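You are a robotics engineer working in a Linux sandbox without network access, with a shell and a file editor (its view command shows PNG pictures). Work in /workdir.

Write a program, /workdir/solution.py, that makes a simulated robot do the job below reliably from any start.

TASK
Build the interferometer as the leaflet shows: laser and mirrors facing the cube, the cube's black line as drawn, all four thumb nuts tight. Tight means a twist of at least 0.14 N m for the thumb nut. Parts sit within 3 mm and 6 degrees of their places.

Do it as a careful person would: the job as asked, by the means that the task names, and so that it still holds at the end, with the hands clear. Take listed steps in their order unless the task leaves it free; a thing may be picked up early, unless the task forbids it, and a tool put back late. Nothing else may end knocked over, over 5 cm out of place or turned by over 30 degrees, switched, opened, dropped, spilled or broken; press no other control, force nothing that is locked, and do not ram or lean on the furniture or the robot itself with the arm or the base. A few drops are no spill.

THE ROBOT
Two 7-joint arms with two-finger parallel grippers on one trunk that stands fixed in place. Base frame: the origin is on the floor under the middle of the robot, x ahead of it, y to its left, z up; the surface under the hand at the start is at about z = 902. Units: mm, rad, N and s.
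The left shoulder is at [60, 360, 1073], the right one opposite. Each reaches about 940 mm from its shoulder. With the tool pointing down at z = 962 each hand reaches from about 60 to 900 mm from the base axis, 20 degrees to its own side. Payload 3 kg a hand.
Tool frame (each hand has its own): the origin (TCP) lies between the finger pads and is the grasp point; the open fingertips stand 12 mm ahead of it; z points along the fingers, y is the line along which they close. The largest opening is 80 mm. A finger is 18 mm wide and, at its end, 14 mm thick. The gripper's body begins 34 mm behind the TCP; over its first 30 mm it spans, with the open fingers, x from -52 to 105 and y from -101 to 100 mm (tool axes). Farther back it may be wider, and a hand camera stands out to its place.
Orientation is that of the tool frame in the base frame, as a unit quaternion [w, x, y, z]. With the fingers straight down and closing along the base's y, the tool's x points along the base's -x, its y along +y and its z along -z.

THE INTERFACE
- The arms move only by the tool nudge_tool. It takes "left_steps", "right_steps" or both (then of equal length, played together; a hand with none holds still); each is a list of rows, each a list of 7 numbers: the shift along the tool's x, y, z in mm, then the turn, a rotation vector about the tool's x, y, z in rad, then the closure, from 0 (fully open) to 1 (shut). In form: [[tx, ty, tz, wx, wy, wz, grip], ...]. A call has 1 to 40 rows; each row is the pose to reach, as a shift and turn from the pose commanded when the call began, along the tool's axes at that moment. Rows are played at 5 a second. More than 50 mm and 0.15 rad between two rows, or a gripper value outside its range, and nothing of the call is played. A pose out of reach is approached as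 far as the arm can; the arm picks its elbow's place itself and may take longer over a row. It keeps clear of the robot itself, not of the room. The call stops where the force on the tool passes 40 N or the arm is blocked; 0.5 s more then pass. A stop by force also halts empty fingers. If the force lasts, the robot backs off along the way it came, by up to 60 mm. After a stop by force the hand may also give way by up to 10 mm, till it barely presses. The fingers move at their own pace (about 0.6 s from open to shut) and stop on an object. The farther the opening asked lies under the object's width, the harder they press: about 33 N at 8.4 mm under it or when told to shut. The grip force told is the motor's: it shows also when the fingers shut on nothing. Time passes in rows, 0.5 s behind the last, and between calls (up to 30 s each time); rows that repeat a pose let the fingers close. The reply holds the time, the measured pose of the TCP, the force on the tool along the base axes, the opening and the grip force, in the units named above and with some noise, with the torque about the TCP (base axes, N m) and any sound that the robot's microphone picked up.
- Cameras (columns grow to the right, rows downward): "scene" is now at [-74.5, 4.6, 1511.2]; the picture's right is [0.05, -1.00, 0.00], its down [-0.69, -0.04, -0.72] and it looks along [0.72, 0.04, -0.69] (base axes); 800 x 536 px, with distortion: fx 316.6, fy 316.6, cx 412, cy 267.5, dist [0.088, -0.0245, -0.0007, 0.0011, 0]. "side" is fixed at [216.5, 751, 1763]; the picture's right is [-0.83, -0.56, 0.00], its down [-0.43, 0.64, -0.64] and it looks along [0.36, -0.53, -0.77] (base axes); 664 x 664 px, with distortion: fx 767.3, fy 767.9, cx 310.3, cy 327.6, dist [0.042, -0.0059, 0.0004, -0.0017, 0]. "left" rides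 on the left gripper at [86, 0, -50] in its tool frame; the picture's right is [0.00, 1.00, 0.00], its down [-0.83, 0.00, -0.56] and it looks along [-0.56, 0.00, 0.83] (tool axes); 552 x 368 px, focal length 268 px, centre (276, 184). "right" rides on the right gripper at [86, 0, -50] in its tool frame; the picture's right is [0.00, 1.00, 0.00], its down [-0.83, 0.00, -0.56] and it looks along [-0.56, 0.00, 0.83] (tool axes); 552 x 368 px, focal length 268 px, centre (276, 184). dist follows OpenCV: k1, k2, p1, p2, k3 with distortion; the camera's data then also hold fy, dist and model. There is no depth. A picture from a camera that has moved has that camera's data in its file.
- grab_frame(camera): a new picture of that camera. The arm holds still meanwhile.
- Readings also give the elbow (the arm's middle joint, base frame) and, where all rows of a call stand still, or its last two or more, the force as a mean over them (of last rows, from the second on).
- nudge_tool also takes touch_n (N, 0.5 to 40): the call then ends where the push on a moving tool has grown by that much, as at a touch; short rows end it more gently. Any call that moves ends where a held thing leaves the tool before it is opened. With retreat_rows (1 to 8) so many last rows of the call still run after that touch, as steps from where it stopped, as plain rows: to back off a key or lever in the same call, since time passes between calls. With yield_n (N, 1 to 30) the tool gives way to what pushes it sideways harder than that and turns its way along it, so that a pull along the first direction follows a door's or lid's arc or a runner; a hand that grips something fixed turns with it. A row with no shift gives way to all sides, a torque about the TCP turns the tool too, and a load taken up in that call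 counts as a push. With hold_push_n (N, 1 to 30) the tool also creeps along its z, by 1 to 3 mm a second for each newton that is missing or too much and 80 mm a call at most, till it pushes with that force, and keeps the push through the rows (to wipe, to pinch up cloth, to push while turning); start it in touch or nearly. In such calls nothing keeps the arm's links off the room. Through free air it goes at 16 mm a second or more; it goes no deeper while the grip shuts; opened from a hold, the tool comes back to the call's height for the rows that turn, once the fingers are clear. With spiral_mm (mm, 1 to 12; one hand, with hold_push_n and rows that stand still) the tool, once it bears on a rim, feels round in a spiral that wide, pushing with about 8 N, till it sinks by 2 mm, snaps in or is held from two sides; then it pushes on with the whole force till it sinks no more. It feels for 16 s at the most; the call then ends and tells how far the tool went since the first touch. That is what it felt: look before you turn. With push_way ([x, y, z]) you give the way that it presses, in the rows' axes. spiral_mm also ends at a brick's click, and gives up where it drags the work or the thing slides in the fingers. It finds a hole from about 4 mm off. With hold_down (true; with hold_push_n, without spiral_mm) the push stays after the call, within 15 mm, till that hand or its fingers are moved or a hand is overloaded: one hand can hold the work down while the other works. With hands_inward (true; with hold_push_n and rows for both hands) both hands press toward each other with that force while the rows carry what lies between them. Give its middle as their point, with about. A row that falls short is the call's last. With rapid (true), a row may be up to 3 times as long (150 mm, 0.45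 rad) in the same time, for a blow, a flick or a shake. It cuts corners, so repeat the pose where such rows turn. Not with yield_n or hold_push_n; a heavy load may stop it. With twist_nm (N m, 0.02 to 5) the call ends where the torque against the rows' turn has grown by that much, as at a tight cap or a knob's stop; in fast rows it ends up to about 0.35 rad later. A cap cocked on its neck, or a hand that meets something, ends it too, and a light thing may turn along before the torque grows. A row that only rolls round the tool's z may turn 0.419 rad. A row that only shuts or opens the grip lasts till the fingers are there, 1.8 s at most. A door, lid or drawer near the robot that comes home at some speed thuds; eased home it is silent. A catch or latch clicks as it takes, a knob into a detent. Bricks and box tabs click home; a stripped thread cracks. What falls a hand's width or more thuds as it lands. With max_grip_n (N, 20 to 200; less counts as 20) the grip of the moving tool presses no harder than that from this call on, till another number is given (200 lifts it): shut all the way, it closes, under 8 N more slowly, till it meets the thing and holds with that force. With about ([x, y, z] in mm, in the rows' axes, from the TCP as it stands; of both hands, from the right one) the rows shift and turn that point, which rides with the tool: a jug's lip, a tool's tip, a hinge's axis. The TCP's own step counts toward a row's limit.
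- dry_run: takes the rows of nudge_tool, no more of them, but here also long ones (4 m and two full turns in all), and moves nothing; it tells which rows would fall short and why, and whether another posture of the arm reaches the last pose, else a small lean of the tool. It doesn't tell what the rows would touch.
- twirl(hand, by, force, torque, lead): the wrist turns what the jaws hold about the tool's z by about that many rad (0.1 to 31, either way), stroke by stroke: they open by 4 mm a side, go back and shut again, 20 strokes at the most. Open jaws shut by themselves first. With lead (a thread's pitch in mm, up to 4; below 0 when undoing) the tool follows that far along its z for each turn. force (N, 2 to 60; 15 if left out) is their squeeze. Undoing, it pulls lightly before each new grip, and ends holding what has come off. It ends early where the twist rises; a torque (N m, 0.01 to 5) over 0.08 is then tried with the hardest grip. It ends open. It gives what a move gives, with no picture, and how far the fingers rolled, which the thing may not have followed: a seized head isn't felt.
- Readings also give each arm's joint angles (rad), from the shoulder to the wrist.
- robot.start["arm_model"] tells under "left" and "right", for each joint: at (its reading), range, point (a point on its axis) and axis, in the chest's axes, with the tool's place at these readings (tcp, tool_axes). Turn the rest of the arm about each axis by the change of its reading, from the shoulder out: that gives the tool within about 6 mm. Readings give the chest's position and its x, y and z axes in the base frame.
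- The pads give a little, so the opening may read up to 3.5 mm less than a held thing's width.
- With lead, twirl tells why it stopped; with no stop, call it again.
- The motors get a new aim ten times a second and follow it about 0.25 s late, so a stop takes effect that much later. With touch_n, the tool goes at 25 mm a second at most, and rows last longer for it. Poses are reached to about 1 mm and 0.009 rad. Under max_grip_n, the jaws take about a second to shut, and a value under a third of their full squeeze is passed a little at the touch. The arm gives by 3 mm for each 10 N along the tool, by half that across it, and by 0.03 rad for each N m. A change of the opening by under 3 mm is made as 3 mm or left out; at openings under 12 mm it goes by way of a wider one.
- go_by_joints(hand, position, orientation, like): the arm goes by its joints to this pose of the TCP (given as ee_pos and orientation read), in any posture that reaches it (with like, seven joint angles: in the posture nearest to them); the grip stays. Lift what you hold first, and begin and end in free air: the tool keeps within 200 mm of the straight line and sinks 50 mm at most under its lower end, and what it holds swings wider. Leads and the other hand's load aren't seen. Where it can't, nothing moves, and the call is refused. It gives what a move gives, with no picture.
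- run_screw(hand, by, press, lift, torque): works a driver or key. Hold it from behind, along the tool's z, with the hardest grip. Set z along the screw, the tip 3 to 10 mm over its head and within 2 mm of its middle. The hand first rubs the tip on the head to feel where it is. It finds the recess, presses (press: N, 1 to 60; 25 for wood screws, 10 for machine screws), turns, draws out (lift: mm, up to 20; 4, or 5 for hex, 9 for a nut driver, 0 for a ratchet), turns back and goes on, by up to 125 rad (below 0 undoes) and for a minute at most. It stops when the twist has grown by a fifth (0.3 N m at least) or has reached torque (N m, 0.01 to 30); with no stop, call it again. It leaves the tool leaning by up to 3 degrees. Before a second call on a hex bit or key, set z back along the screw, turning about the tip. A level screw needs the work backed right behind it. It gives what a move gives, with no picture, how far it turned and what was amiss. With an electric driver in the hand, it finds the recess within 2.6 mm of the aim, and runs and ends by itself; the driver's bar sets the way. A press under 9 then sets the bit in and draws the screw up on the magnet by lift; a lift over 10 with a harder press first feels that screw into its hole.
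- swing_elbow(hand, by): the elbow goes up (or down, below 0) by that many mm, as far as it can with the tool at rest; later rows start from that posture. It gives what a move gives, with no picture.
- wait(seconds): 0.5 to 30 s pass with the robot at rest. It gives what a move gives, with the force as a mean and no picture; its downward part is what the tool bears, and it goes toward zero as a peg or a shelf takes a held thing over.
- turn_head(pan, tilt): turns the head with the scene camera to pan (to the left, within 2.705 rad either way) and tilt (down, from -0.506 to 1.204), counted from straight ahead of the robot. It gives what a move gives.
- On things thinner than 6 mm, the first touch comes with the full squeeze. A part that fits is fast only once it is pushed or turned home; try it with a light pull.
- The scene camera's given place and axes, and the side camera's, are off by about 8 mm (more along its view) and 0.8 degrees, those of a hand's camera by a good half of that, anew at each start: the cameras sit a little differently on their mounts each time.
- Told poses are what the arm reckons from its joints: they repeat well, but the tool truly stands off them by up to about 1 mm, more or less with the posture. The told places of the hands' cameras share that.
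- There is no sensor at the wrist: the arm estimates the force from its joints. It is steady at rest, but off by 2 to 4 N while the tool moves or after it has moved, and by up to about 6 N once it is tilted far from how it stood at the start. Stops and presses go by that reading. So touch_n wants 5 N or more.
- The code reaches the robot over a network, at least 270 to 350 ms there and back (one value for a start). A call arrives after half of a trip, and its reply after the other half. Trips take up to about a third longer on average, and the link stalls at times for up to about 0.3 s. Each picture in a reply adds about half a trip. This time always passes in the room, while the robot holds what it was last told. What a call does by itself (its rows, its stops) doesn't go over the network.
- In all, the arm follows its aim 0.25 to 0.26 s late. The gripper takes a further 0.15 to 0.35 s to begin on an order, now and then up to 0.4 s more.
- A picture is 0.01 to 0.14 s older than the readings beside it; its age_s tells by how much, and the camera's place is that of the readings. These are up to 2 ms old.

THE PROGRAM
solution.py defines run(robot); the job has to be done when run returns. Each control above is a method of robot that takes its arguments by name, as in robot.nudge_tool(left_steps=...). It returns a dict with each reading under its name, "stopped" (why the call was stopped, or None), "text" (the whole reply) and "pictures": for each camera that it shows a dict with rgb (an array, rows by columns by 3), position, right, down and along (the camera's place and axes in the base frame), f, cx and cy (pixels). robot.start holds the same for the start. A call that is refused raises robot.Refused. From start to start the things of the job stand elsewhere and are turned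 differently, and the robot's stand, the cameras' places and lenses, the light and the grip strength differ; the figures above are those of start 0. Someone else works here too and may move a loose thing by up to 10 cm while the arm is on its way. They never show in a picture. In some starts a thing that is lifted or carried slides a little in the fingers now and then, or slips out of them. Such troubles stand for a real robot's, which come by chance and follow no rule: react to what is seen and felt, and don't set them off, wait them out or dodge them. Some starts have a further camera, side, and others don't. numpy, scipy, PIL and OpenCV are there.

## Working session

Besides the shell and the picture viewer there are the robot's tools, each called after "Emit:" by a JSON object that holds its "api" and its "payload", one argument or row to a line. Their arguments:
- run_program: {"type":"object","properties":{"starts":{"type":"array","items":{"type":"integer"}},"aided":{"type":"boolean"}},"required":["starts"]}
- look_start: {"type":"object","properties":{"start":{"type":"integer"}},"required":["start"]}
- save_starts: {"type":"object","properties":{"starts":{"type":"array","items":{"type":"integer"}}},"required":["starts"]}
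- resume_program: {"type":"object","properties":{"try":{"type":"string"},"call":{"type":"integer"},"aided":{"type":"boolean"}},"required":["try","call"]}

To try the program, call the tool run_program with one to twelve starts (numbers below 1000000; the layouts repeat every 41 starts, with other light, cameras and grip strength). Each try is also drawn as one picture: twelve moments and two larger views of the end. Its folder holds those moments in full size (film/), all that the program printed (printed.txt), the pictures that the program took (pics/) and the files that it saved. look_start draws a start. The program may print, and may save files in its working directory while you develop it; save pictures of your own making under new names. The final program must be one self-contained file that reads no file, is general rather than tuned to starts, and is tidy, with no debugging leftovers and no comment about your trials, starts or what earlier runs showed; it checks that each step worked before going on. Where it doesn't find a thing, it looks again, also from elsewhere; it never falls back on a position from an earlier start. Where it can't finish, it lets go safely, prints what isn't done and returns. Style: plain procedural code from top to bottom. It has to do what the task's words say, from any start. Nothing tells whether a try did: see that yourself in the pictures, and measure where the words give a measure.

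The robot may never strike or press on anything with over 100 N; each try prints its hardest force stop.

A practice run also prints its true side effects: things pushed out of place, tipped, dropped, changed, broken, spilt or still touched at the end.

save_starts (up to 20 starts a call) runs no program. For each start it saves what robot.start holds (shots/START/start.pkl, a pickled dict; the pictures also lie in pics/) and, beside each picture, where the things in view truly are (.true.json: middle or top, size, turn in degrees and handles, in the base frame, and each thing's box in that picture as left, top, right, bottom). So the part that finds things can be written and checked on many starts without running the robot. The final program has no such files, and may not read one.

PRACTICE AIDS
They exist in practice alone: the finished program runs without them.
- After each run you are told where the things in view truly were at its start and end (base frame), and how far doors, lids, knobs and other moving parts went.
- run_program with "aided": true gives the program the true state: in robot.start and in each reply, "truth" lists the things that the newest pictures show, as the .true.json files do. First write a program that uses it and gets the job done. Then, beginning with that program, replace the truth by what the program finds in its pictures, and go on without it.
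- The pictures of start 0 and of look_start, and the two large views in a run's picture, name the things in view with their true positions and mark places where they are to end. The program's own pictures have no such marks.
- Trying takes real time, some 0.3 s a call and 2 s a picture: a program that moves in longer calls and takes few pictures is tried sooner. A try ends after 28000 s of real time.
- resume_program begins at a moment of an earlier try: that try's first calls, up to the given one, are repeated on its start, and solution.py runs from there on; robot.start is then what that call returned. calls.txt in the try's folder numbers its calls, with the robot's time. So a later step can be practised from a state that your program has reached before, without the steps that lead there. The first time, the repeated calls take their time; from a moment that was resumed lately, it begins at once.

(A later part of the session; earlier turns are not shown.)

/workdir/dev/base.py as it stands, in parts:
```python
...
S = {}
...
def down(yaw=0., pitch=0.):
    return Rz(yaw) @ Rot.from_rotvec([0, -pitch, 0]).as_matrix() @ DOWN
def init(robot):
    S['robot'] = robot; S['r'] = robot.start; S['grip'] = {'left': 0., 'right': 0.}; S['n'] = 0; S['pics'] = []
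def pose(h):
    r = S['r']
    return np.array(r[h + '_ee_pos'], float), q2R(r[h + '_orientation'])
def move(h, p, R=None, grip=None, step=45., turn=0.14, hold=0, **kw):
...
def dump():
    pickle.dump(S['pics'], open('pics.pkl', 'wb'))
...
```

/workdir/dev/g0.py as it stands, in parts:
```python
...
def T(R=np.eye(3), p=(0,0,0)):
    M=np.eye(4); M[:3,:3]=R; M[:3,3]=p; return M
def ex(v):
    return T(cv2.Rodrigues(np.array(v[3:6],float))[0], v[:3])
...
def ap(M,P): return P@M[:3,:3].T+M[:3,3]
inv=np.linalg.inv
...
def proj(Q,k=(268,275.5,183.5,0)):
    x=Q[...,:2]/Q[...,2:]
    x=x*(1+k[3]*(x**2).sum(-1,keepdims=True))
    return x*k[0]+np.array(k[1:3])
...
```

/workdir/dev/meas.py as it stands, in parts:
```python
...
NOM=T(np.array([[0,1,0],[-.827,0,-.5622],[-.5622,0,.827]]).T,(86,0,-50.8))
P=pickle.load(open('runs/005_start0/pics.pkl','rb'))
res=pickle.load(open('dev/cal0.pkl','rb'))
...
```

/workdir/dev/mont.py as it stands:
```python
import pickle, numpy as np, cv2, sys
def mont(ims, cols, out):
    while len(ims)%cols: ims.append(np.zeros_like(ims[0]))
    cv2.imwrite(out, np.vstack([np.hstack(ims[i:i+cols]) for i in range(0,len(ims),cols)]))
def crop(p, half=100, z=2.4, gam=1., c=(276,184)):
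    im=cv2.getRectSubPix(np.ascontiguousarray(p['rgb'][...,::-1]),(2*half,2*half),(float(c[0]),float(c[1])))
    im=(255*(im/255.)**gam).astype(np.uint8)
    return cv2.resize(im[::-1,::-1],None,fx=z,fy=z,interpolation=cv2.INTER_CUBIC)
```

```bash
cd /workdir; d=$(ls -d runs/*_start0 | tail -1); cat $d/printed.txt | cut -c1-220; python3 - $d <<'EOF'
import sys; sys.path.insert(0,'dev')
import pickle, meas
from g0 import *
from mont import mont
P=pickle.load(open(sys.argv[1]+'/pics.pkl','rb'))
ims=[]
for p,ax in zip(P,(1,0,0,2)):
    C=T(p['R'],p['tcp'])@meas.NOM@ex(meas.res['right','tcp'][0][:6]); X=T(p['other'][1],p['other'][0])
    sc=3; a,b=np.meshgrid(np.arange(-130*sc,130*sc)/sc,np.arange(-200*sc,30*sc)/sc)
    if ax==2: b=b+100
    W={1:np.stack([a,0*a,b],-1),0:np.stack([0*a,a,b],-1),2:np.stack([b,a,0*a-40],-1)}[ax]
    uv=proj(ap(inv(C)@X,W)).astype(np.float32)
    im=cv2.remap(np.ascontiguousarray((255*(p['rgb'][...,::-1]/255.)**.7).astype(np.uint8)),uv[...,0],uv[...,1],cv2.INTER_CUBIC)
    ov=im.copy()
    for k in range(-200,140,20):
        c=(k+130)*sc; r=(k+200-(100 if ax==2 else 0))*sc; cv2.line(ov,(c,0),(c,999),(0,255,255)); cv2.line(ov,(0,r),(999,r),(0,255,255))
        cv2.putText(im,str(k),(c-8,12),0,.4,(0,0,255)); cv2.putText(im,str(k),(0,r+4),0,.4,(0,0,255))
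    ims.append(cv2.addWeighted(im,.75,ov,.25,0)); print(inv(X)@C[:,3])
mont(ims,2,'v/a.png')
EOF
```

```text
move left [ 500  150 1130] err [ 0.4  0.  -0.2] [ 0.    -0.002  0.   ] F [-0.2, 0.1, 0.8] w 80.0 None [] t 1.3
move right [ 500 -150 1200] err [ 0.1  0.  -0.1] [ 0.0008 -0.003   0.001 ] F [-0.2, 0.3, 1.2] w 80.0 None [] t 4.6
move right [ 470.   -20.3 1203.7] err [-0.2 -0.1  0.4] [-0.0053  0.0044  0.0007] F [-2.1, 0.1, -1.4] w 80.0 None [] t 6.4
move left [ 470  150 1130] err [ 0.2 -0.1  0.1] [-0.0014 -0.0014 -0.0014] F [1.0, -0.9, -0.3] w 32.3 None [] t 10.1
move left [ 470  150 1130] err [ 0.   0.1 -0.1] [ 0.0008 -0.0019  0.0023] F [-0.5, -0.2, 0.0] w 32.3 None [] t 14.9
move left [ 470  150 1130] err [ 0.1 -0.1  0.2] [ 0.0028 -0.      0.    ] F [-0.4, -0.2, -0.1] w 80.0 None [] t 17.0
move left [ 470  150 1130] err [-0.1 -0.1  0.1] [-3.149e-01 -1.000e-04  3.200e-03] F [-0.8, 0.6, -2.0] w 80.0 None [] t 19.5
move left [ 500  150 1050] err [-0.8  0.2 -0.4] [-0.004 -0.002 -0.008] F [-1.1, -0.9, 0.8] w 80.0 None [] t 23.4
raw [0, 0, 0, 0, 0, 0, 0] 1 -> [-0.1  0.1  0.1] [-2. -0. -4.] [-0.9, -0.5, 0.7] [-0.01, -0.11, 0.01] 80.0 0.0 24.4 None
raw [0, 0, 0, 0, 0, 0, 0] 1 -> [0. 0. 0.] [0. 0. 0.] [-0.9, -0.5, 0.7] [-0.02, -0.11, 0.01] 80.0 0.1 25.4 None
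raw [0, 0, 0, 0, 0, 0, 0] 1 -> [0. 0. 0.] [0. 0. 0.] [-0.9, -0.5, 0.7] [-0.01, -0.11, 0.01] 80.0 0.1 26.5 None
raw [0, 0, 0, 0, 0, 0, 0] 1 -> [0. 0. 0.] [0. 0. 0.] [-0.9, -0.5, 0.6] [-0.01, -0.11, 0.01] 80.0 0.0 27.5 None
raw [0.2, 0, 0, 0, 0, 0, 0] 1 -> [0. 0. 0.] [0. 0. 0.] [-0.9, -0.5, 0.7] [-0.01, -0.11, 0.02] 80.0 0.1 28.6 None
raw [0.2, 0, 0, 0, 0, 0, 0] 1 -> [0. 0. 0.] [0. 0. 0.] [-0.9, -0.6, 0.6] [-0.01, -0.1, 0.01] 80.0 0.0 29.6 None
raw [0.2, 0, 0, 0, 0, 0, 0] 1 -> [0. 0. 0.] [0. 0. 0.] [-0.9, -0.5, 0.6] [-0.01, -0.1, 0.02] 80.0 0.0 30.6 None
raw [0.2, 0, 0, 0, 0, 0, 0] 1 -> [ 1. -0. -0.] [0. 0. 0.] [-0.4, -1.4, 0.8] [0.15, -0.07, -0.04] 80.0 0.1 31.6 None
raw [-0.2, 0, 0, 0, 0, 0, 0] 1 -> [-0.  -0.  -0.1] [0. 0. 0.] [-0.4, -1.5, 0.8] [0.16, -0.08, -0.04] 80.0 0.0 32.6 None
raw [-0.2, 0, 0, 0, 0, 0, 0] 1 -> [-1.  -0.2 -0.1] [0. 0. 0.] [-0.2, -0.6, 0.9] [0.02, 0.02, -0.04] 80.0 0.1 33.7 None
raw [-0.2, 0, 0, 0, 0, 0, 0] 1 -> [ 0.1 -0.   0.1] [0. 0. 0.] [-0.2, -0.7, 0.9] [0.02, 0.02, -0.04] 80.0 0.2 34.7 None
raw [-0.2, 0, 0, 0, 0, 0, 0] 1 -> [0. 0. 0.] [0. 0. 0.] [-0.2, -0.6, 0.9] [0.03, 0.02, -0.04] 80.0 0.1 35.8 None
raw [0.5, 0, 0, 0, 0, 0, 0] 1 -> [0. 0. 0.] [0. 0. 0.] [-0.2, -0.7, 1.0] [0.03, 0.02, -0.04] 80.0 0.0 36.8 None
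raw [0.5, 0, 0, 0, 0, 0, 0] 1 -> [0.9 0.1 0.1] [0. 0. 0.] [0.0, -0.2, 0.7] [-0.03, 0.07, 0.03] 80.0 0.1 37.8 None
raw [-0.5, 0, 0, 0, 0, 0, 0] 1 -> [-1.3 -0.1 -0.2] [0. 0. 0.] [0.6, 0.1, 0.9] [-0.04, 0.12, -0.02] 80.0 0.1 38.9 None
raw [-0.5, 0, 0, 0, 0, 0, 0] 1 -> [ 0.5 -0.1 -0.1] [0. 0. 0.] [0.6, -0.1, 1.2] [0.07, 0.15, -0.02] 80.0 0.1 39.9 None
raw [1, 0, 0, 0, 0, 0, 0] 1 -> [0. 0. 0.] [0. 0. 0.] [0.6, -0.1, 1.2] [0.07, 0.16, -0.02] 80.0 0.0 40.9 None
raw [-1, 0, 0, 0, 0, 0, 0] 1 -> [0. 0. 0.] [0. 0. 0.] [0.6, 0.0, 1.2] [0.06, 0.16, -0.03] 80.0 0.1 41.9 None
raw [0, 0.3, 0, 0, 0, 0, 0] 1 -> [-1.   0.1 -0.1] [0. 0. 0.] [1.2, -0.3, 0.5] [0.08, 0.14, -0.01] 80.0 0.1 43.0 None
raw [0, 0.3, 0, 0, 0, 0, 0] 1 -> [0.  0.  0.1] [0. 0. 0.] [1.3, -0.3, 0.4] [0.07, 0.15, -0.01] 80.0 0.1 44.0 None
raw [0, 0.3, 0, 0, 0, 0, 0] 1 -> [0.  1.1 0.2] [0. 0. 0.] [1.1, 0.5, 0.3] [-0.04, 0.11, -0.02] 80.0 0.1 45.0 None
raw [0, -0.3, 0, 0, 0, 0, 0] 1 -> [-0.  -0.1  0. ] [0. 0. 0.] [1.1, 0.4, 0.3] [-0.03, 0.11, -0.02] 80.0 0.1 46.0 None
raw [0, -0.3, 0, 0, 0, 0, 0] 1 -> [ 0.3 -1.   0. ] [0. 0. 0.] [0.9, -0.2, -0.2] [-0.01, 0.07, -0.02] 80.0 0.0 47.1 None
raw [0, -0.3, 0, 0, 0, 0, 0] 1 -> [ 0.   0.1 -0. ] [0. 0. 0.] [0.8, -0.3, -0.3] [-0.01, 0.07, -0.02] 80.0 0.1 48.1 None
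raw [0, 0, 0, 0, 0, 0.003, 0] 1 -> [0. 0. 0.] [0. 0. 0.] [0.9, -0.2, -0.4] [-0.01, 0.08, -0.02] 80.0 0.0 49.1 None
raw [0, 0, 0, 0, 0, 0.003, 0] 1 -> [0. 0. 0.] [ 2. 10.  8.] [0.3, -1.4, 0.5] [0.02, 0.04, 0.02] 80.0 0.1 50.2 None
raw [0, 0, 0, 0, 0, 0.003, 0] 1 -> [-0.1  0.  -0.1] [0. 0. 0.] [0.5, -1.4, 0.4] [0.02, 0.06, 0.03] 80.0 0.1 51.2 None
raw [0, 0, 0, 0, 0, -0.003, 0] 1 -> [-0.   0.   0.1] [0. 0. 0.] [0.5, -1.4, 0.4] [0.02, 0.05, 0.02] 80.0 0.1 52.3 None
raw [0, 0, 0, 0, 0, -0.003, 0] 1 -> [0. 0. 0.] [0. 0. 0.] [0.5, -1.4, 0.4] [0.01, 0.05, 0.03] 80.0 0.0 53.3 None
raw [0, 0, 0, 0, 0, -0.003, 0] 1 -> [-0.1  0.  -0. ] [ 0. -0. -8.] [0.2, -0.8, 0.2] [-0.07, 0.02, 0.04] 80.0 0.0 54.3 None
raw [0, 0, 0, 0, 0.003, 0, 0] 1 -> [ 0.1 -0.   0. ] [0. 0. 0.] [0.2, -0.8, 0.2] [-0.07, 0.02, 0.05] 80.0 0.1 55.4 None
raw [0, 0, 0, 0, 0.003, 0, 0] 1 -> [-0.1  0.  -0. ] [0. 0. 0.] [0.2, -0.9, 0.2] [-0.06, 0.02, 0.04] 80.0 0.0 56.4 None
raw [0, 0, 0, 0, -0.003, 0, 0] 1 -> [0. 0. 0.] [0. 0. 0.] [0.3, -0.8, 0.2] [-0.06, 0.02, 0.05] 80.0 0.0 57.4 None
raw [0, 0, 0, 0, -0.003, 0, 0] 1 -> [ 0.  -0.  -0.1] [0. 0. 0.] [0.3, -0.8, 0.2] [-0.07, 0.02, 0.05] 80.0 0.1 58.4 None
raw [0, 0, 3, 0, 0, 0, 0] 1 -> [0.07 0.11 3.2 ] [0. 0. 0.] [0.1, -1.2, 0.4] [0.06, 0.04, -0.03] 80.0 0.0 59.5 None
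raw [0, 0, 3, 0, 0, 0, 0] 1 -> [ 1.07 -0.09  3.61] [0. 0. 0.] [-0.5, -0.4, 0.3] [0.0, 0.02, 0.06] 80.0 0.0 60.5 None
raw [0, 0, 3, 0, 0, 0, 0] 1 -> [-0.22  0.11  2.5 ] [0. 0. 0.] [-0.6, -1.6, 0.6] [0.18, 0.11, 0.07] 80.0 0.0 61.5 None
raw [0, 0, 10, 0, 0, 0, 0] 1 -> [-0.18 -0.16  9.5 ] [-2.  0. -0.] [-0.4, 0.2, 1.0] [0.07, 0.07, 0.06] 80.0 0.1 62.6 None
raw [0, 0, 10, 0, 0, 0, 0] 1 -> [-0.09 -0.18 10.7 ] [0. 0. 0.] [-0.9, -1.1, 1.7] [0.12, -0.02, 0.0] 80.0 0.0 63.6 None
raw [0, 0, -10, 0, 0, 0, 0] 1 -> [ -0.11   0.18 -10.7 ] [ 2. -2.  0.] [-0.6, 0.2, 0.0] [-0.02, 0.0, 0.03] 80.0 0.1 64.6 None
raw [0, 0, -20, 0, 0, 0, 0] 1 -> [ -0.28   0.12 -19.4 ] [0. 0. 0.] [0.4, 0.0, -0.4] [-0.02, 0.04, 0.02] 80.0 0.0 65.6 None
raw [0, 0, 10.0, 0, 0, 0, 0] 5 -> [ 0.24 -0.26 10.1 ] [ 0.  2. -0.] [0.9, -0.9, 0.6] [0.04, 0.21, 0.08] 80.0 0.1 67.5 None
raw [0, 0, 10.0, 0, 0, 0, 0] 5 -> [-0.18  0.04  9.5 ] [0. 0. 0.] [-0.4, 0.2, 0.6] [0.0, 0.12, 0.11] 80.0 0.0 69.3 None
raw [0, 0, 0, 0, 0, 0, 0.5] 1 -> [ 0.  -0.  -0.1] [0. 0. 0.] [-0.4, 0.2, 0.6] [0.0, 0.12, 0.11] 40.1 0.1 70.7 None
raw [0, 0, 0, 0, 0, 0, 0.52] 1 -> [0. 0. 0.] [0. 0. 0.] [-0.3, 0.2, 0.6] [0.0, 0.12, 0.12] 40.1 0.0 71.8 None
raw [0, 0, 0, 0, 0, 0, 0.55] 1 -> [0. 0. 0.] [0. 0. 0.] [-0.4, 0.2, 0.6] [0.0, 0.11, 0.11] 35.9 0.0 73.3 None
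raw [0, 0, 0, 0, 0, 0, 0.9] 1 -> [ 0.   0.1 -0. ] [0. 0. 0.] [-0.4, 0.2, 0.6] [-0.01, 0.11, 0.11] 8.0 0.1 74.8 None
raw [0, 0, 0, 0, 0, 0, 1] 1 -> [-0.  -0.1  0. ] [0. 0. 0.] [-0.3, 0.2, 0.6] [-0.01, 0.12, 0.11] 0.0 25.6 76.0 None
left hand would fall short: row 1 (row 1: the arm is stretched; short by 81.0 mm and 0.0 rad; no clear posture reaches the last pose from here)
[  31.24  -269.45   -28.285    1.   ]
[-269.376   -0.82   -27.859    1.   ]
[269.255   1.14  -28.8     1.   ]
[ 190.832    1.797 -192.27     1.   ]
```

View /workdir/v/a.png

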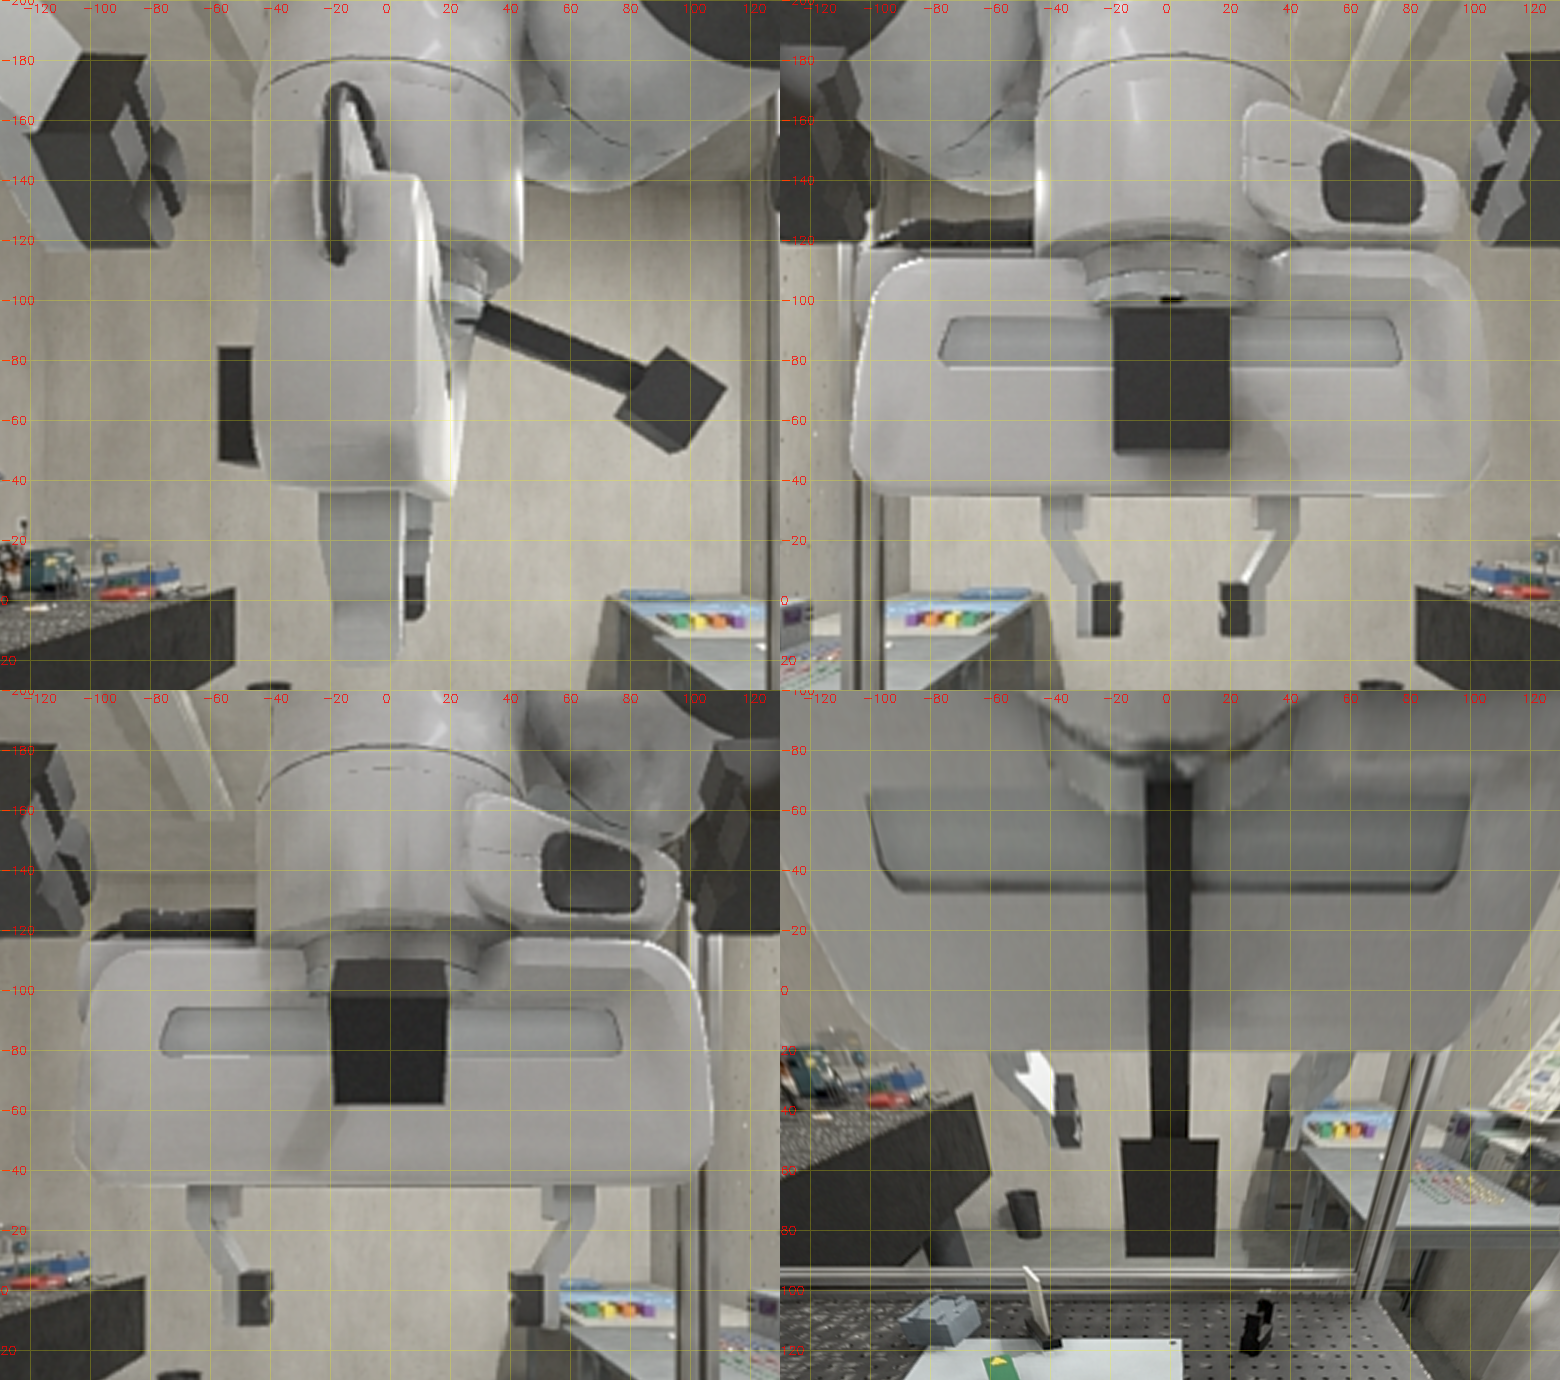

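```bash
cd /workdir; cat dev/base.py > solution.py; cat >> solution.py <<'EOF'
def run(robot):
    init(robot)
    h = 'left'
    move('left', [600, 100, 1050], down(0.5))
    p0, R0 = pose(h)
    cum = np.zeros(6); L = []
    def raw(tag, *ds, **kw):
        r = robot.nudge_tool(left_steps=[[float(v) for v in d] + [0] for d in ds], **kw); S['r'] = r
        cum[:] += ds[-1]
        p1, R1 = pose(h)
        L.append((tag, cum.copy(), np.r_[R0.T @ (p1 - p0), Rot.from_matrix(R0.T @ R1).as_rotvec()], r['left_joint angles'], r['left_ft_force']))
    e = np.eye(6)
    for k in range(25): raw('x+', .2 * e[0])
    for k in range(25): raw('x-', -.2 * e[0])
    rng = np.random.default_rng(0)
    for k in range(12):
        d = np.r_[rng.uniform(-4, 4, 3), 0, 0, 0]
        raw('outback', d, 0 * d)
    for k in range(12):
        d = np.r_[0, 0, -4, 0, 0, 0]
        raw('updown', d, 0 * d)
    for k in range(12):
        d = np.r_[rng.uniform(-4, 4, 3), 0, 0, 0]
        raw('slowback', d, d / 2, d / 4, d / 8, d / 16, 0 * d, 0 * d)
    for k in range(12):
        raw('dither', *[np.r_[np.array([np.cos(j * 2.4), np.sin(j * 2.4), np.cos(j * 1.7)]) * 1.5 * (1 - j / 11), 0, 0, 0] for j in range(12)])
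    for k in range(12): raw('rz', .002 * e[5])
    for k in range(10):
        d = np.r_[0, 0, 0, rng.uniform(-.04, .04, 3)]
        raw('rotback', d, 0 * d)
    for k in range(10): raw('descend', *[e[2] * (j + 1) for j in range(4)], touch_n=8)
    pickle.dump(L, open('log.pkl', 'wb'))
EOF
```

```text
(no output)
```

Emit:
{"api": "run_program", "payload": {
  "starts": [0]
}}

```text
start 0: the program ran to its end; ended at 190 s after 131 calls; force stops 0; side effects: none; picture: runs/007_start0/film.png
truly, at the start (base frame, mm): cell mount middle [403.0, -149.0, 922.0], turned -177.0 degrees; cell mount middle [541.0, -441.0, 924.0], turned -156.0 degrees; mirror cell middle [705.0, -363.0, 933.0], turned -89.0 degrees; mirror cell middle [707.0, -418.0, 933.0], turned -89.0 degrees; lens cell middle [704.0, -308.0, 933.0], turned -89.0 degrees; lens holder middle [372.0, 424.0, 922.0], turned -154.0 degrees; prism table middle [380.0, 207.0, 916.0], turned -71.0 degrees; splitter cube middle [409.0, 90.0, 913.0], turned -68.0 degrees; viewing screen middle [626.0, 445.0, 936.0], turned 63.0 degrees; laser riser middle [748.0, 455.0, 917.0], turned 99.0 degrees; laser head middle [640.0, 316.0, 916.0], turned 67.0 degrees; clamp bridge middle [549.0, 236.0, 920.0], turned 154.0 degrees; thumb nut middle [363.0, -213.0, 910.0], turned 71.0 degrees; thumb nut middle [543.0, -258.0, 912.0], turned -81.0 degrees; thumb nut middle [663.0, -215.0, 912.0], turned -99.0 degrees; thumb nut middle [369.0, -322.0, 910.0], turned 7.0 degrees
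truly, at the end (base frame, mm): cell mount middle [403.0, -149.0, 922.0], turned -177.0 degrees; cell mount middle [541.0, -441.0, 924.0], turned -156.0 degrees; mirror cell middle [705.0, -363.0, 933.0], turned -89.0 degrees; mirror cell middle [707.0, -418.0, 933.0], turned -89.0 degrees; lens cell middle [704.0, -308.0, 933.0], turned -89.0 degrees; lens holder middle [372.0, 424.0, 922.0], turned -154.0 degrees; prism table middle [380.0, 207.0, 916.0], turned -71.0 degrees; splitter cube middle [409.0, 90.0, 913.0], turned -68.0 degrees; viewing screen middle [626.0, 445.0, 936.0], turned 63.0 degrees; laser riser middle [748.0, 455.0, 917.0], turned 99.0 degrees; laser head middle [640.0, 316.0, 916.0], turned 67.0 degrees; clamp bridge middle [549.0, 236.0, 920.0], turned 154.0 degrees; thumb nut middle [363.0, -213.0, 910.0], turned 71.0 degrees; thumb nut middle [543.0, -258.0, 912.0], turned -81.0 degrees; thumb nut middle [663.0, -215.0, 912.0], turned -99.0 degrees; thumb nut middle [369.0, -322.0, 910.0], turned 7.0 degrees
move left [ 600  100 1050] err [-0.5 -0.4  0.2] [-0.0039 -0.001  -0.0028] F [-1.2, -0.5, 0.7] w 80.0 None [] t 1.8
```

```bash
cd /workdir; d=$(ls -d runs/*_start0 | tail -1); python3 - $d <<'EOF'
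import sys,pickle,numpy as np
L=pickle.load(open(sys.argv[1]+'/log.pkl','rb'))
c,s=np.cos(.5),np.sin(.5); R=np.array([[c,-s,0],[s,c,0],[0,0,1]])@np.diag([-1,1,-1])
last=None
for t,cum,m,j,f in L:
    if t in('x+','x-','rz') and last is not None and np.abs((m-last)*[1,1,1,100,100,100]).max()<.15: continue
    last=m
    print(t,'%.1f %.1f %.0f'%(cum[0],cum[2],cum[5]*1000),'| base pos',' '.join('%.1f'%v for v in R@m[:3]),'| err',' '.join('%.1f'%v for v in R@(m-cum)[:3]),'|',' '.join('%.0f'%v for v in 1000*(m-cum)[3:]))
EOF
```

```text
x+ 0.2 0.0 0 | base pos 0.2 0.2 -0.2 | err 0.4 0.3 -0.2 | -2 -0 -2
x+ 1.2 0.0 0 | base pos -0.7 -0.0 -0.2 | err 0.4 0.6 -0.2 | -2 -0 -2
x+ 2.2 0.0 0 | base pos -1.9 -1.2 -0.4 | err 0.0 -0.1 -0.4 | -2 -0 -2
x+ 3.4 0.0 0 | base pos -2.7 -1.1 -0.3 | err 0.3 0.5 -0.3 | -2 -0 -2
x+ 4.6 0.0 0 | base pos -3.8 -2.3 -0.3 | err 0.2 -0.1 -0.3 | -2 -0 -2
x- 4.2 0.0 0 | base pos -3.4 -2.0 -0.3 | err 0.3 0.0 -0.3 | -2 -0 -2
x- 3.6 0.0 0 | base pos -2.1 -1.7 -0.4 | err 1.1 0.0 -0.4 | -2 -0 -2
x- 3.2 0.0 0 | base pos -2.2 -1.0 -0.3 | err 0.6 0.5 -0.3 | -2 -0 -2
x- 2.6 0.0 0 | base pos -1.5 -0.7 -0.2 | err 0.8 0.5 -0.2 | -2 -0 -2
x- 1.4 0.0 0 | base pos -0.1 -0.8 -0.1 | err 1.1 -0.1 -0.1 | -2 -0 -2
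x- 0.8 0.0 0 | base pos -0.3 0.7 -0.3 | err 0.4 1.1 -0.3 | -2 -0 -2
x- 0.4 0.0 0 | base pos 0.6 0.4 -0.1 | err 0.9 0.6 -0.1 | -2 -0 -2
outback -0.0 0.0 0 | base pos 0.5 0.4 -0.2 | err 0.5 0.4 -0.2 | -2 -0 -2
outback -0.0 0.0 0 | base pos 0.6 0.5 -0.2 | err 0.6 0.5 -0.2 | -2 -0 -2
outback -0.0 0.0 0 | base pos 0.8 0.3 -0.2 | err 0.8 0.3 -0.2 | -2 -0 -2
outback -0.0 0.0 0 | base pos 0.3 0.3 0.1 | err 0.3 0.3 0.1 | -2 -0 -2
outback -0.0 0.0 0 | base pos 0.8 0.0 -0.6 | err 0.8 0.0 -0.6 | -2 -0 -2
outback -0.0 0.0 0 | base pos 0.5 0.4 0.2 | err 0.5 0.4 0.2 | -2 -1 -4
outback -0.0 0.0 0 | base pos 0.3 0.1 -0.2 | err 0.3 0.1 -0.2 | -2 -0 -2
outback -0.0 0.0 0 | base pos 0.7 0.4 -0.1 | err 0.7 0.4 -0.1 | -2 -0 -2
outback -0.0 0.0 0 | base pos 0.4 0.6 0.1 | err 0.4 0.6 0.1 | -2 -0 -2
outback -0.0 0.0 0 | base pos 0.9 0.3 0.2 | err 0.9 0.3 0.2 | -2 -0 -2
outback -0.0 0.0 0 | base pos 0.8 0.1 0.3 | err 0.8 0.1 0.3 | -2 -0 -2
outback -0.0 0.0 0 | base pos 0.7 0.2 0.1 | err 0.7 0.2 0.1 | -2 -0 -2
updown -0.0 0.0 0 | base pos 0.6 0.2 -0.3 | err 0.6 0.2 -0.3 | -2 -0 -2
updown -0.0 0.0 0 | base pos 0.7 0.2 -0.4 | err 0.7 0.2 -0.4 | -2 -0 -2
updown -0.0 0.0 0 | base pos 0.8 0.1 -0.0 | err 0.8 0.1 -0.0 | -2 -0 -2
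updown -0.0 0.0 0 | base pos 0.8 0.0 -0.1 | err 0.8 0.0 -0.1 | -2 -0 -2
updown -0.0 0.0 0 | base pos 0.8 0.0 -0.2 | err 0.8 0.0 -0.2 | -2 -0 -2
updown -0.0 0.0 0 | base pos 0.8 0.1 0.2 | err 0.8 0.1 0.2 | -2 -0 -2
updown -0.0 0.0 0 | base pos 0.8 0.1 0.3 | err 0.8 0.1 0.3 | -2 -0 -2
updown -0.0 0.0 0 | base pos 0.8 0.0 0.2 | err 0.8 0.0 0.2 | -2 -0 -2
updown -0.0 0.0 0 | base pos 0.7 0.0 -0.5 | err 0.7 0.0 -0.5 | -2 -0 -2
updown -0.0 0.0 0 | base pos 0.7 0.0 -0.4 | err 0.7 0.0 -0.4 | -2 -0 -2
updown -0.0 0.0 0 | base pos 0.8 -0.1 -0.4 | err 0.8 -0.1 -0.4 | -2 -0 -2
updown -0.0 0.0 0 | base pos 0.6 0.7 -0.1 | err 0.6 0.7 -0.1 | -2 -1 -4
slowback -0.0 0.0 0 | base pos 0.4 0.6 -0.6 | err 0.4 0.6 -0.6 | -2 -0 -2
slowback -0.0 0.0 0 | base pos 0.4 0.7 -0.8 | err 0.4 0.7 -0.8 | -2 -0 -2
slowback -0.0 0.0 0 | base pos 0.5 0.6 0.3 | err 0.5 0.6 0.3 | -2 -0 -2
slowback -0.0 0.0 0 | base pos 0.2 0.0 0.1 | err 0.2 0.0 0.1 | -2 -0 -2
slowback -0.0 0.0 0 | base pos 0.9 0.3 -0.3 | err 0.9 0.3 -0.3 | -2 -0 -2
slowback -0.0 0.0 0 | base pos 0.8 0.2 0.1 | err 0.8 0.2 0.1 | -2 -0 -2
slowback -0.0 0.0 0 | base pos 1.1 0.2 -0.3 | err 1.1 0.2 -0.3 | -2 -0 -2
slowback -0.0 0.0 0 | base pos 0.9 0.3 -0.4 | err 0.9 0.3 -0.4 | -2 -0 -2
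slowback -0.0 0.0 0 | base pos 1.0 0.4 0.4 | err 1.0 0.4 0.4 | -2 -0 -2
slowback -0.0 0.0 0 | base pos 0.7 0.3 -0.4 | err 0.7 0.3 -0.4 | -2 -0 -2
slowback -0.0 0.0 0 | base pos 0.8 0.1 -0.1 | err 0.8 0.1 -0.1 | -2 -0 -2
slowback -0.0 0.0 0 | base pos 0.5 0.5 -0.2 | err 0.5 0.5 -0.2 | -2 -0 -2
dither -0.0 0.0 0 | base pos 0.8 0.4 -0.5 | err 0.8 0.4 -0.5 | -2 -0 -2
dither -0.0 0.0 0 | base pos 0.9 0.4 -0.6 | err 0.9 0.4 -0.6 | -2 -0 -2
dither -0.0 0.0 0 | base pos 0.8 0.6 -0.4 | err 0.8 0.6 -0.4 | -2 -0 -2
dither -0.0 0.0 0 | base pos 0.6 0.4 -0.4 | err 0.6 0.4 -0.4 | -2 -0 -2
dither -0.0 0.0 0 | base pos 0.6 0.4 -0.4 | err 0.6 0.4 -0.4 | -2 -0 -2
dither -0.0 0.0 0 | base pos 0.9 0.5 0.1 | err 0.9 0.5 0.1 | -2 -0 -2
dither -0.0 0.0 0 | base pos 0.5 0.3 -0.3 | err 0.5 0.3 -0.3 | -2 -0 -2
dither -0.0 0.0 0 | base pos 0.2 0.7 0.0 | err 0.2 0.7 0.0 | -2 -0 -2
dither -0.0 0.0 0 | base pos 0.2 0.6 -0.2 | err 0.2 0.6 -0.2 | -2 -0 -2
dither -0.0 0.0 0 | base pos 0.9 0.2 -0.5 | err 0.9 0.2 -0.5 | -2 -0 -2
dither -0.0 0.0 0 | base pos 0.7 0.5 -0.1 | err 0.7 0.5 -0.1 | -2 -0 -2
dither -0.0 0.0 0 | base pos 0.6 0.4 0.4 | err 0.6 0.4 0.4 | -2 -0 -2
rz -0.0 0.0 6 | base pos 0.6 0.4 0.4 | err 0.6 0.4 0.4 | -2 -0 0
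rz -0.0 0.0 16 | base pos 0.6 0.4 0.4 | err 0.6 0.4 0.4 | -2 -0 -1
rotback -0.0 0.0 24 | base pos 0.5 0.3 -0.3 | err 0.5 0.3 -0.3 | -6 1 1
rotback -0.0 0.0 24 | base pos 0.4 0.2 -0.3 | err 0.4 0.2 -0.3 | -6 1 -3
rotback -0.0 0.0 24 | base pos 0.1 1.2 0.4 | err 0.1 1.2 0.4 | -2 -7 -1
rotback -0.0 0.0 24 | base pos 0.6 0.4 -0.5 | err 0.6 0.4 -0.5 | -6 1 -1
rotback -0.0 0.0 24 | base pos 0.8 0.4 -0.3 | err 0.8 0.4 -0.3 | -6 1 -1
rotback -0.0 0.0 24 | base pos 0.3 0.6 0.3 | err 0.3 0.6 0.3 | -4 1 -3
rotback -0.0 0.0 24 | base pos 1.3 0.8 0.1 | err 1.3 0.8 0.1 | -0 0 -8
rotback -0.0 0.0 24 | base pos 0.5 0.3 0.1 | err 0.5 0.3 0.1 | 0 -2 -5
rotback -0.0 0.0 24 | base pos 0.6 0.7 -0.3 | err 0.6 0.7 -0.3 | -5 3 -5
rotback -0.0 0.0 24 | base pos 0.6 0.8 -0.3 | err 0.6 0.8 -0.3 | -3 -3 -3
descend -0.0 4.0 24 | base pos 0.6 0.7 -4.2 | err 0.6 0.7 -0.2 | -4 -1 -3
descend -0.0 8.0 24 | base pos 0.4 0.7 -7.9 | err 0.4 0.7 0.1 | -4 -1 -3
descend -0.0 12.0 24 | base pos 0.7 0.6 -11.9 | err 0.7 0.6 0.1 | -4 -1 -3
descend -0.0 16.0 24 | base pos 0.8 0.8 -15.9 | err 0.8 0.8 0.1 | -4 -1 -3
descend -0.0 20.0 24 | base pos 0.7 0.6 -20.5 | err 0.7 0.6 -0.5 | -6 -1 -3
descend -0.0 24.0 24 | base pos 0.8 0.7 -24.2 | err 0.8 0.7 -0.2 | -4 -1 -3
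descend -0.0 28.0 24 | base pos 0.8 0.7 -27.9 | err 0.8 0.7 0.1 | -4 -1 -3
descend -0.0 32.0 24 | base pos 0.7 0.5 -31.9 | err 0.7 0.5 0.1 | -4 -1 -3
descend -0.0 36.0 24 | base pos 0.8 0.4 -36.5 | err 0.8 0.4 -0.5 | -4 -1 -3
descend -0.0 40.0 24 | base pos 1.1 0.3 -40.0 | err 1.1 0.3 -0.0 | -4 -1 -3
```

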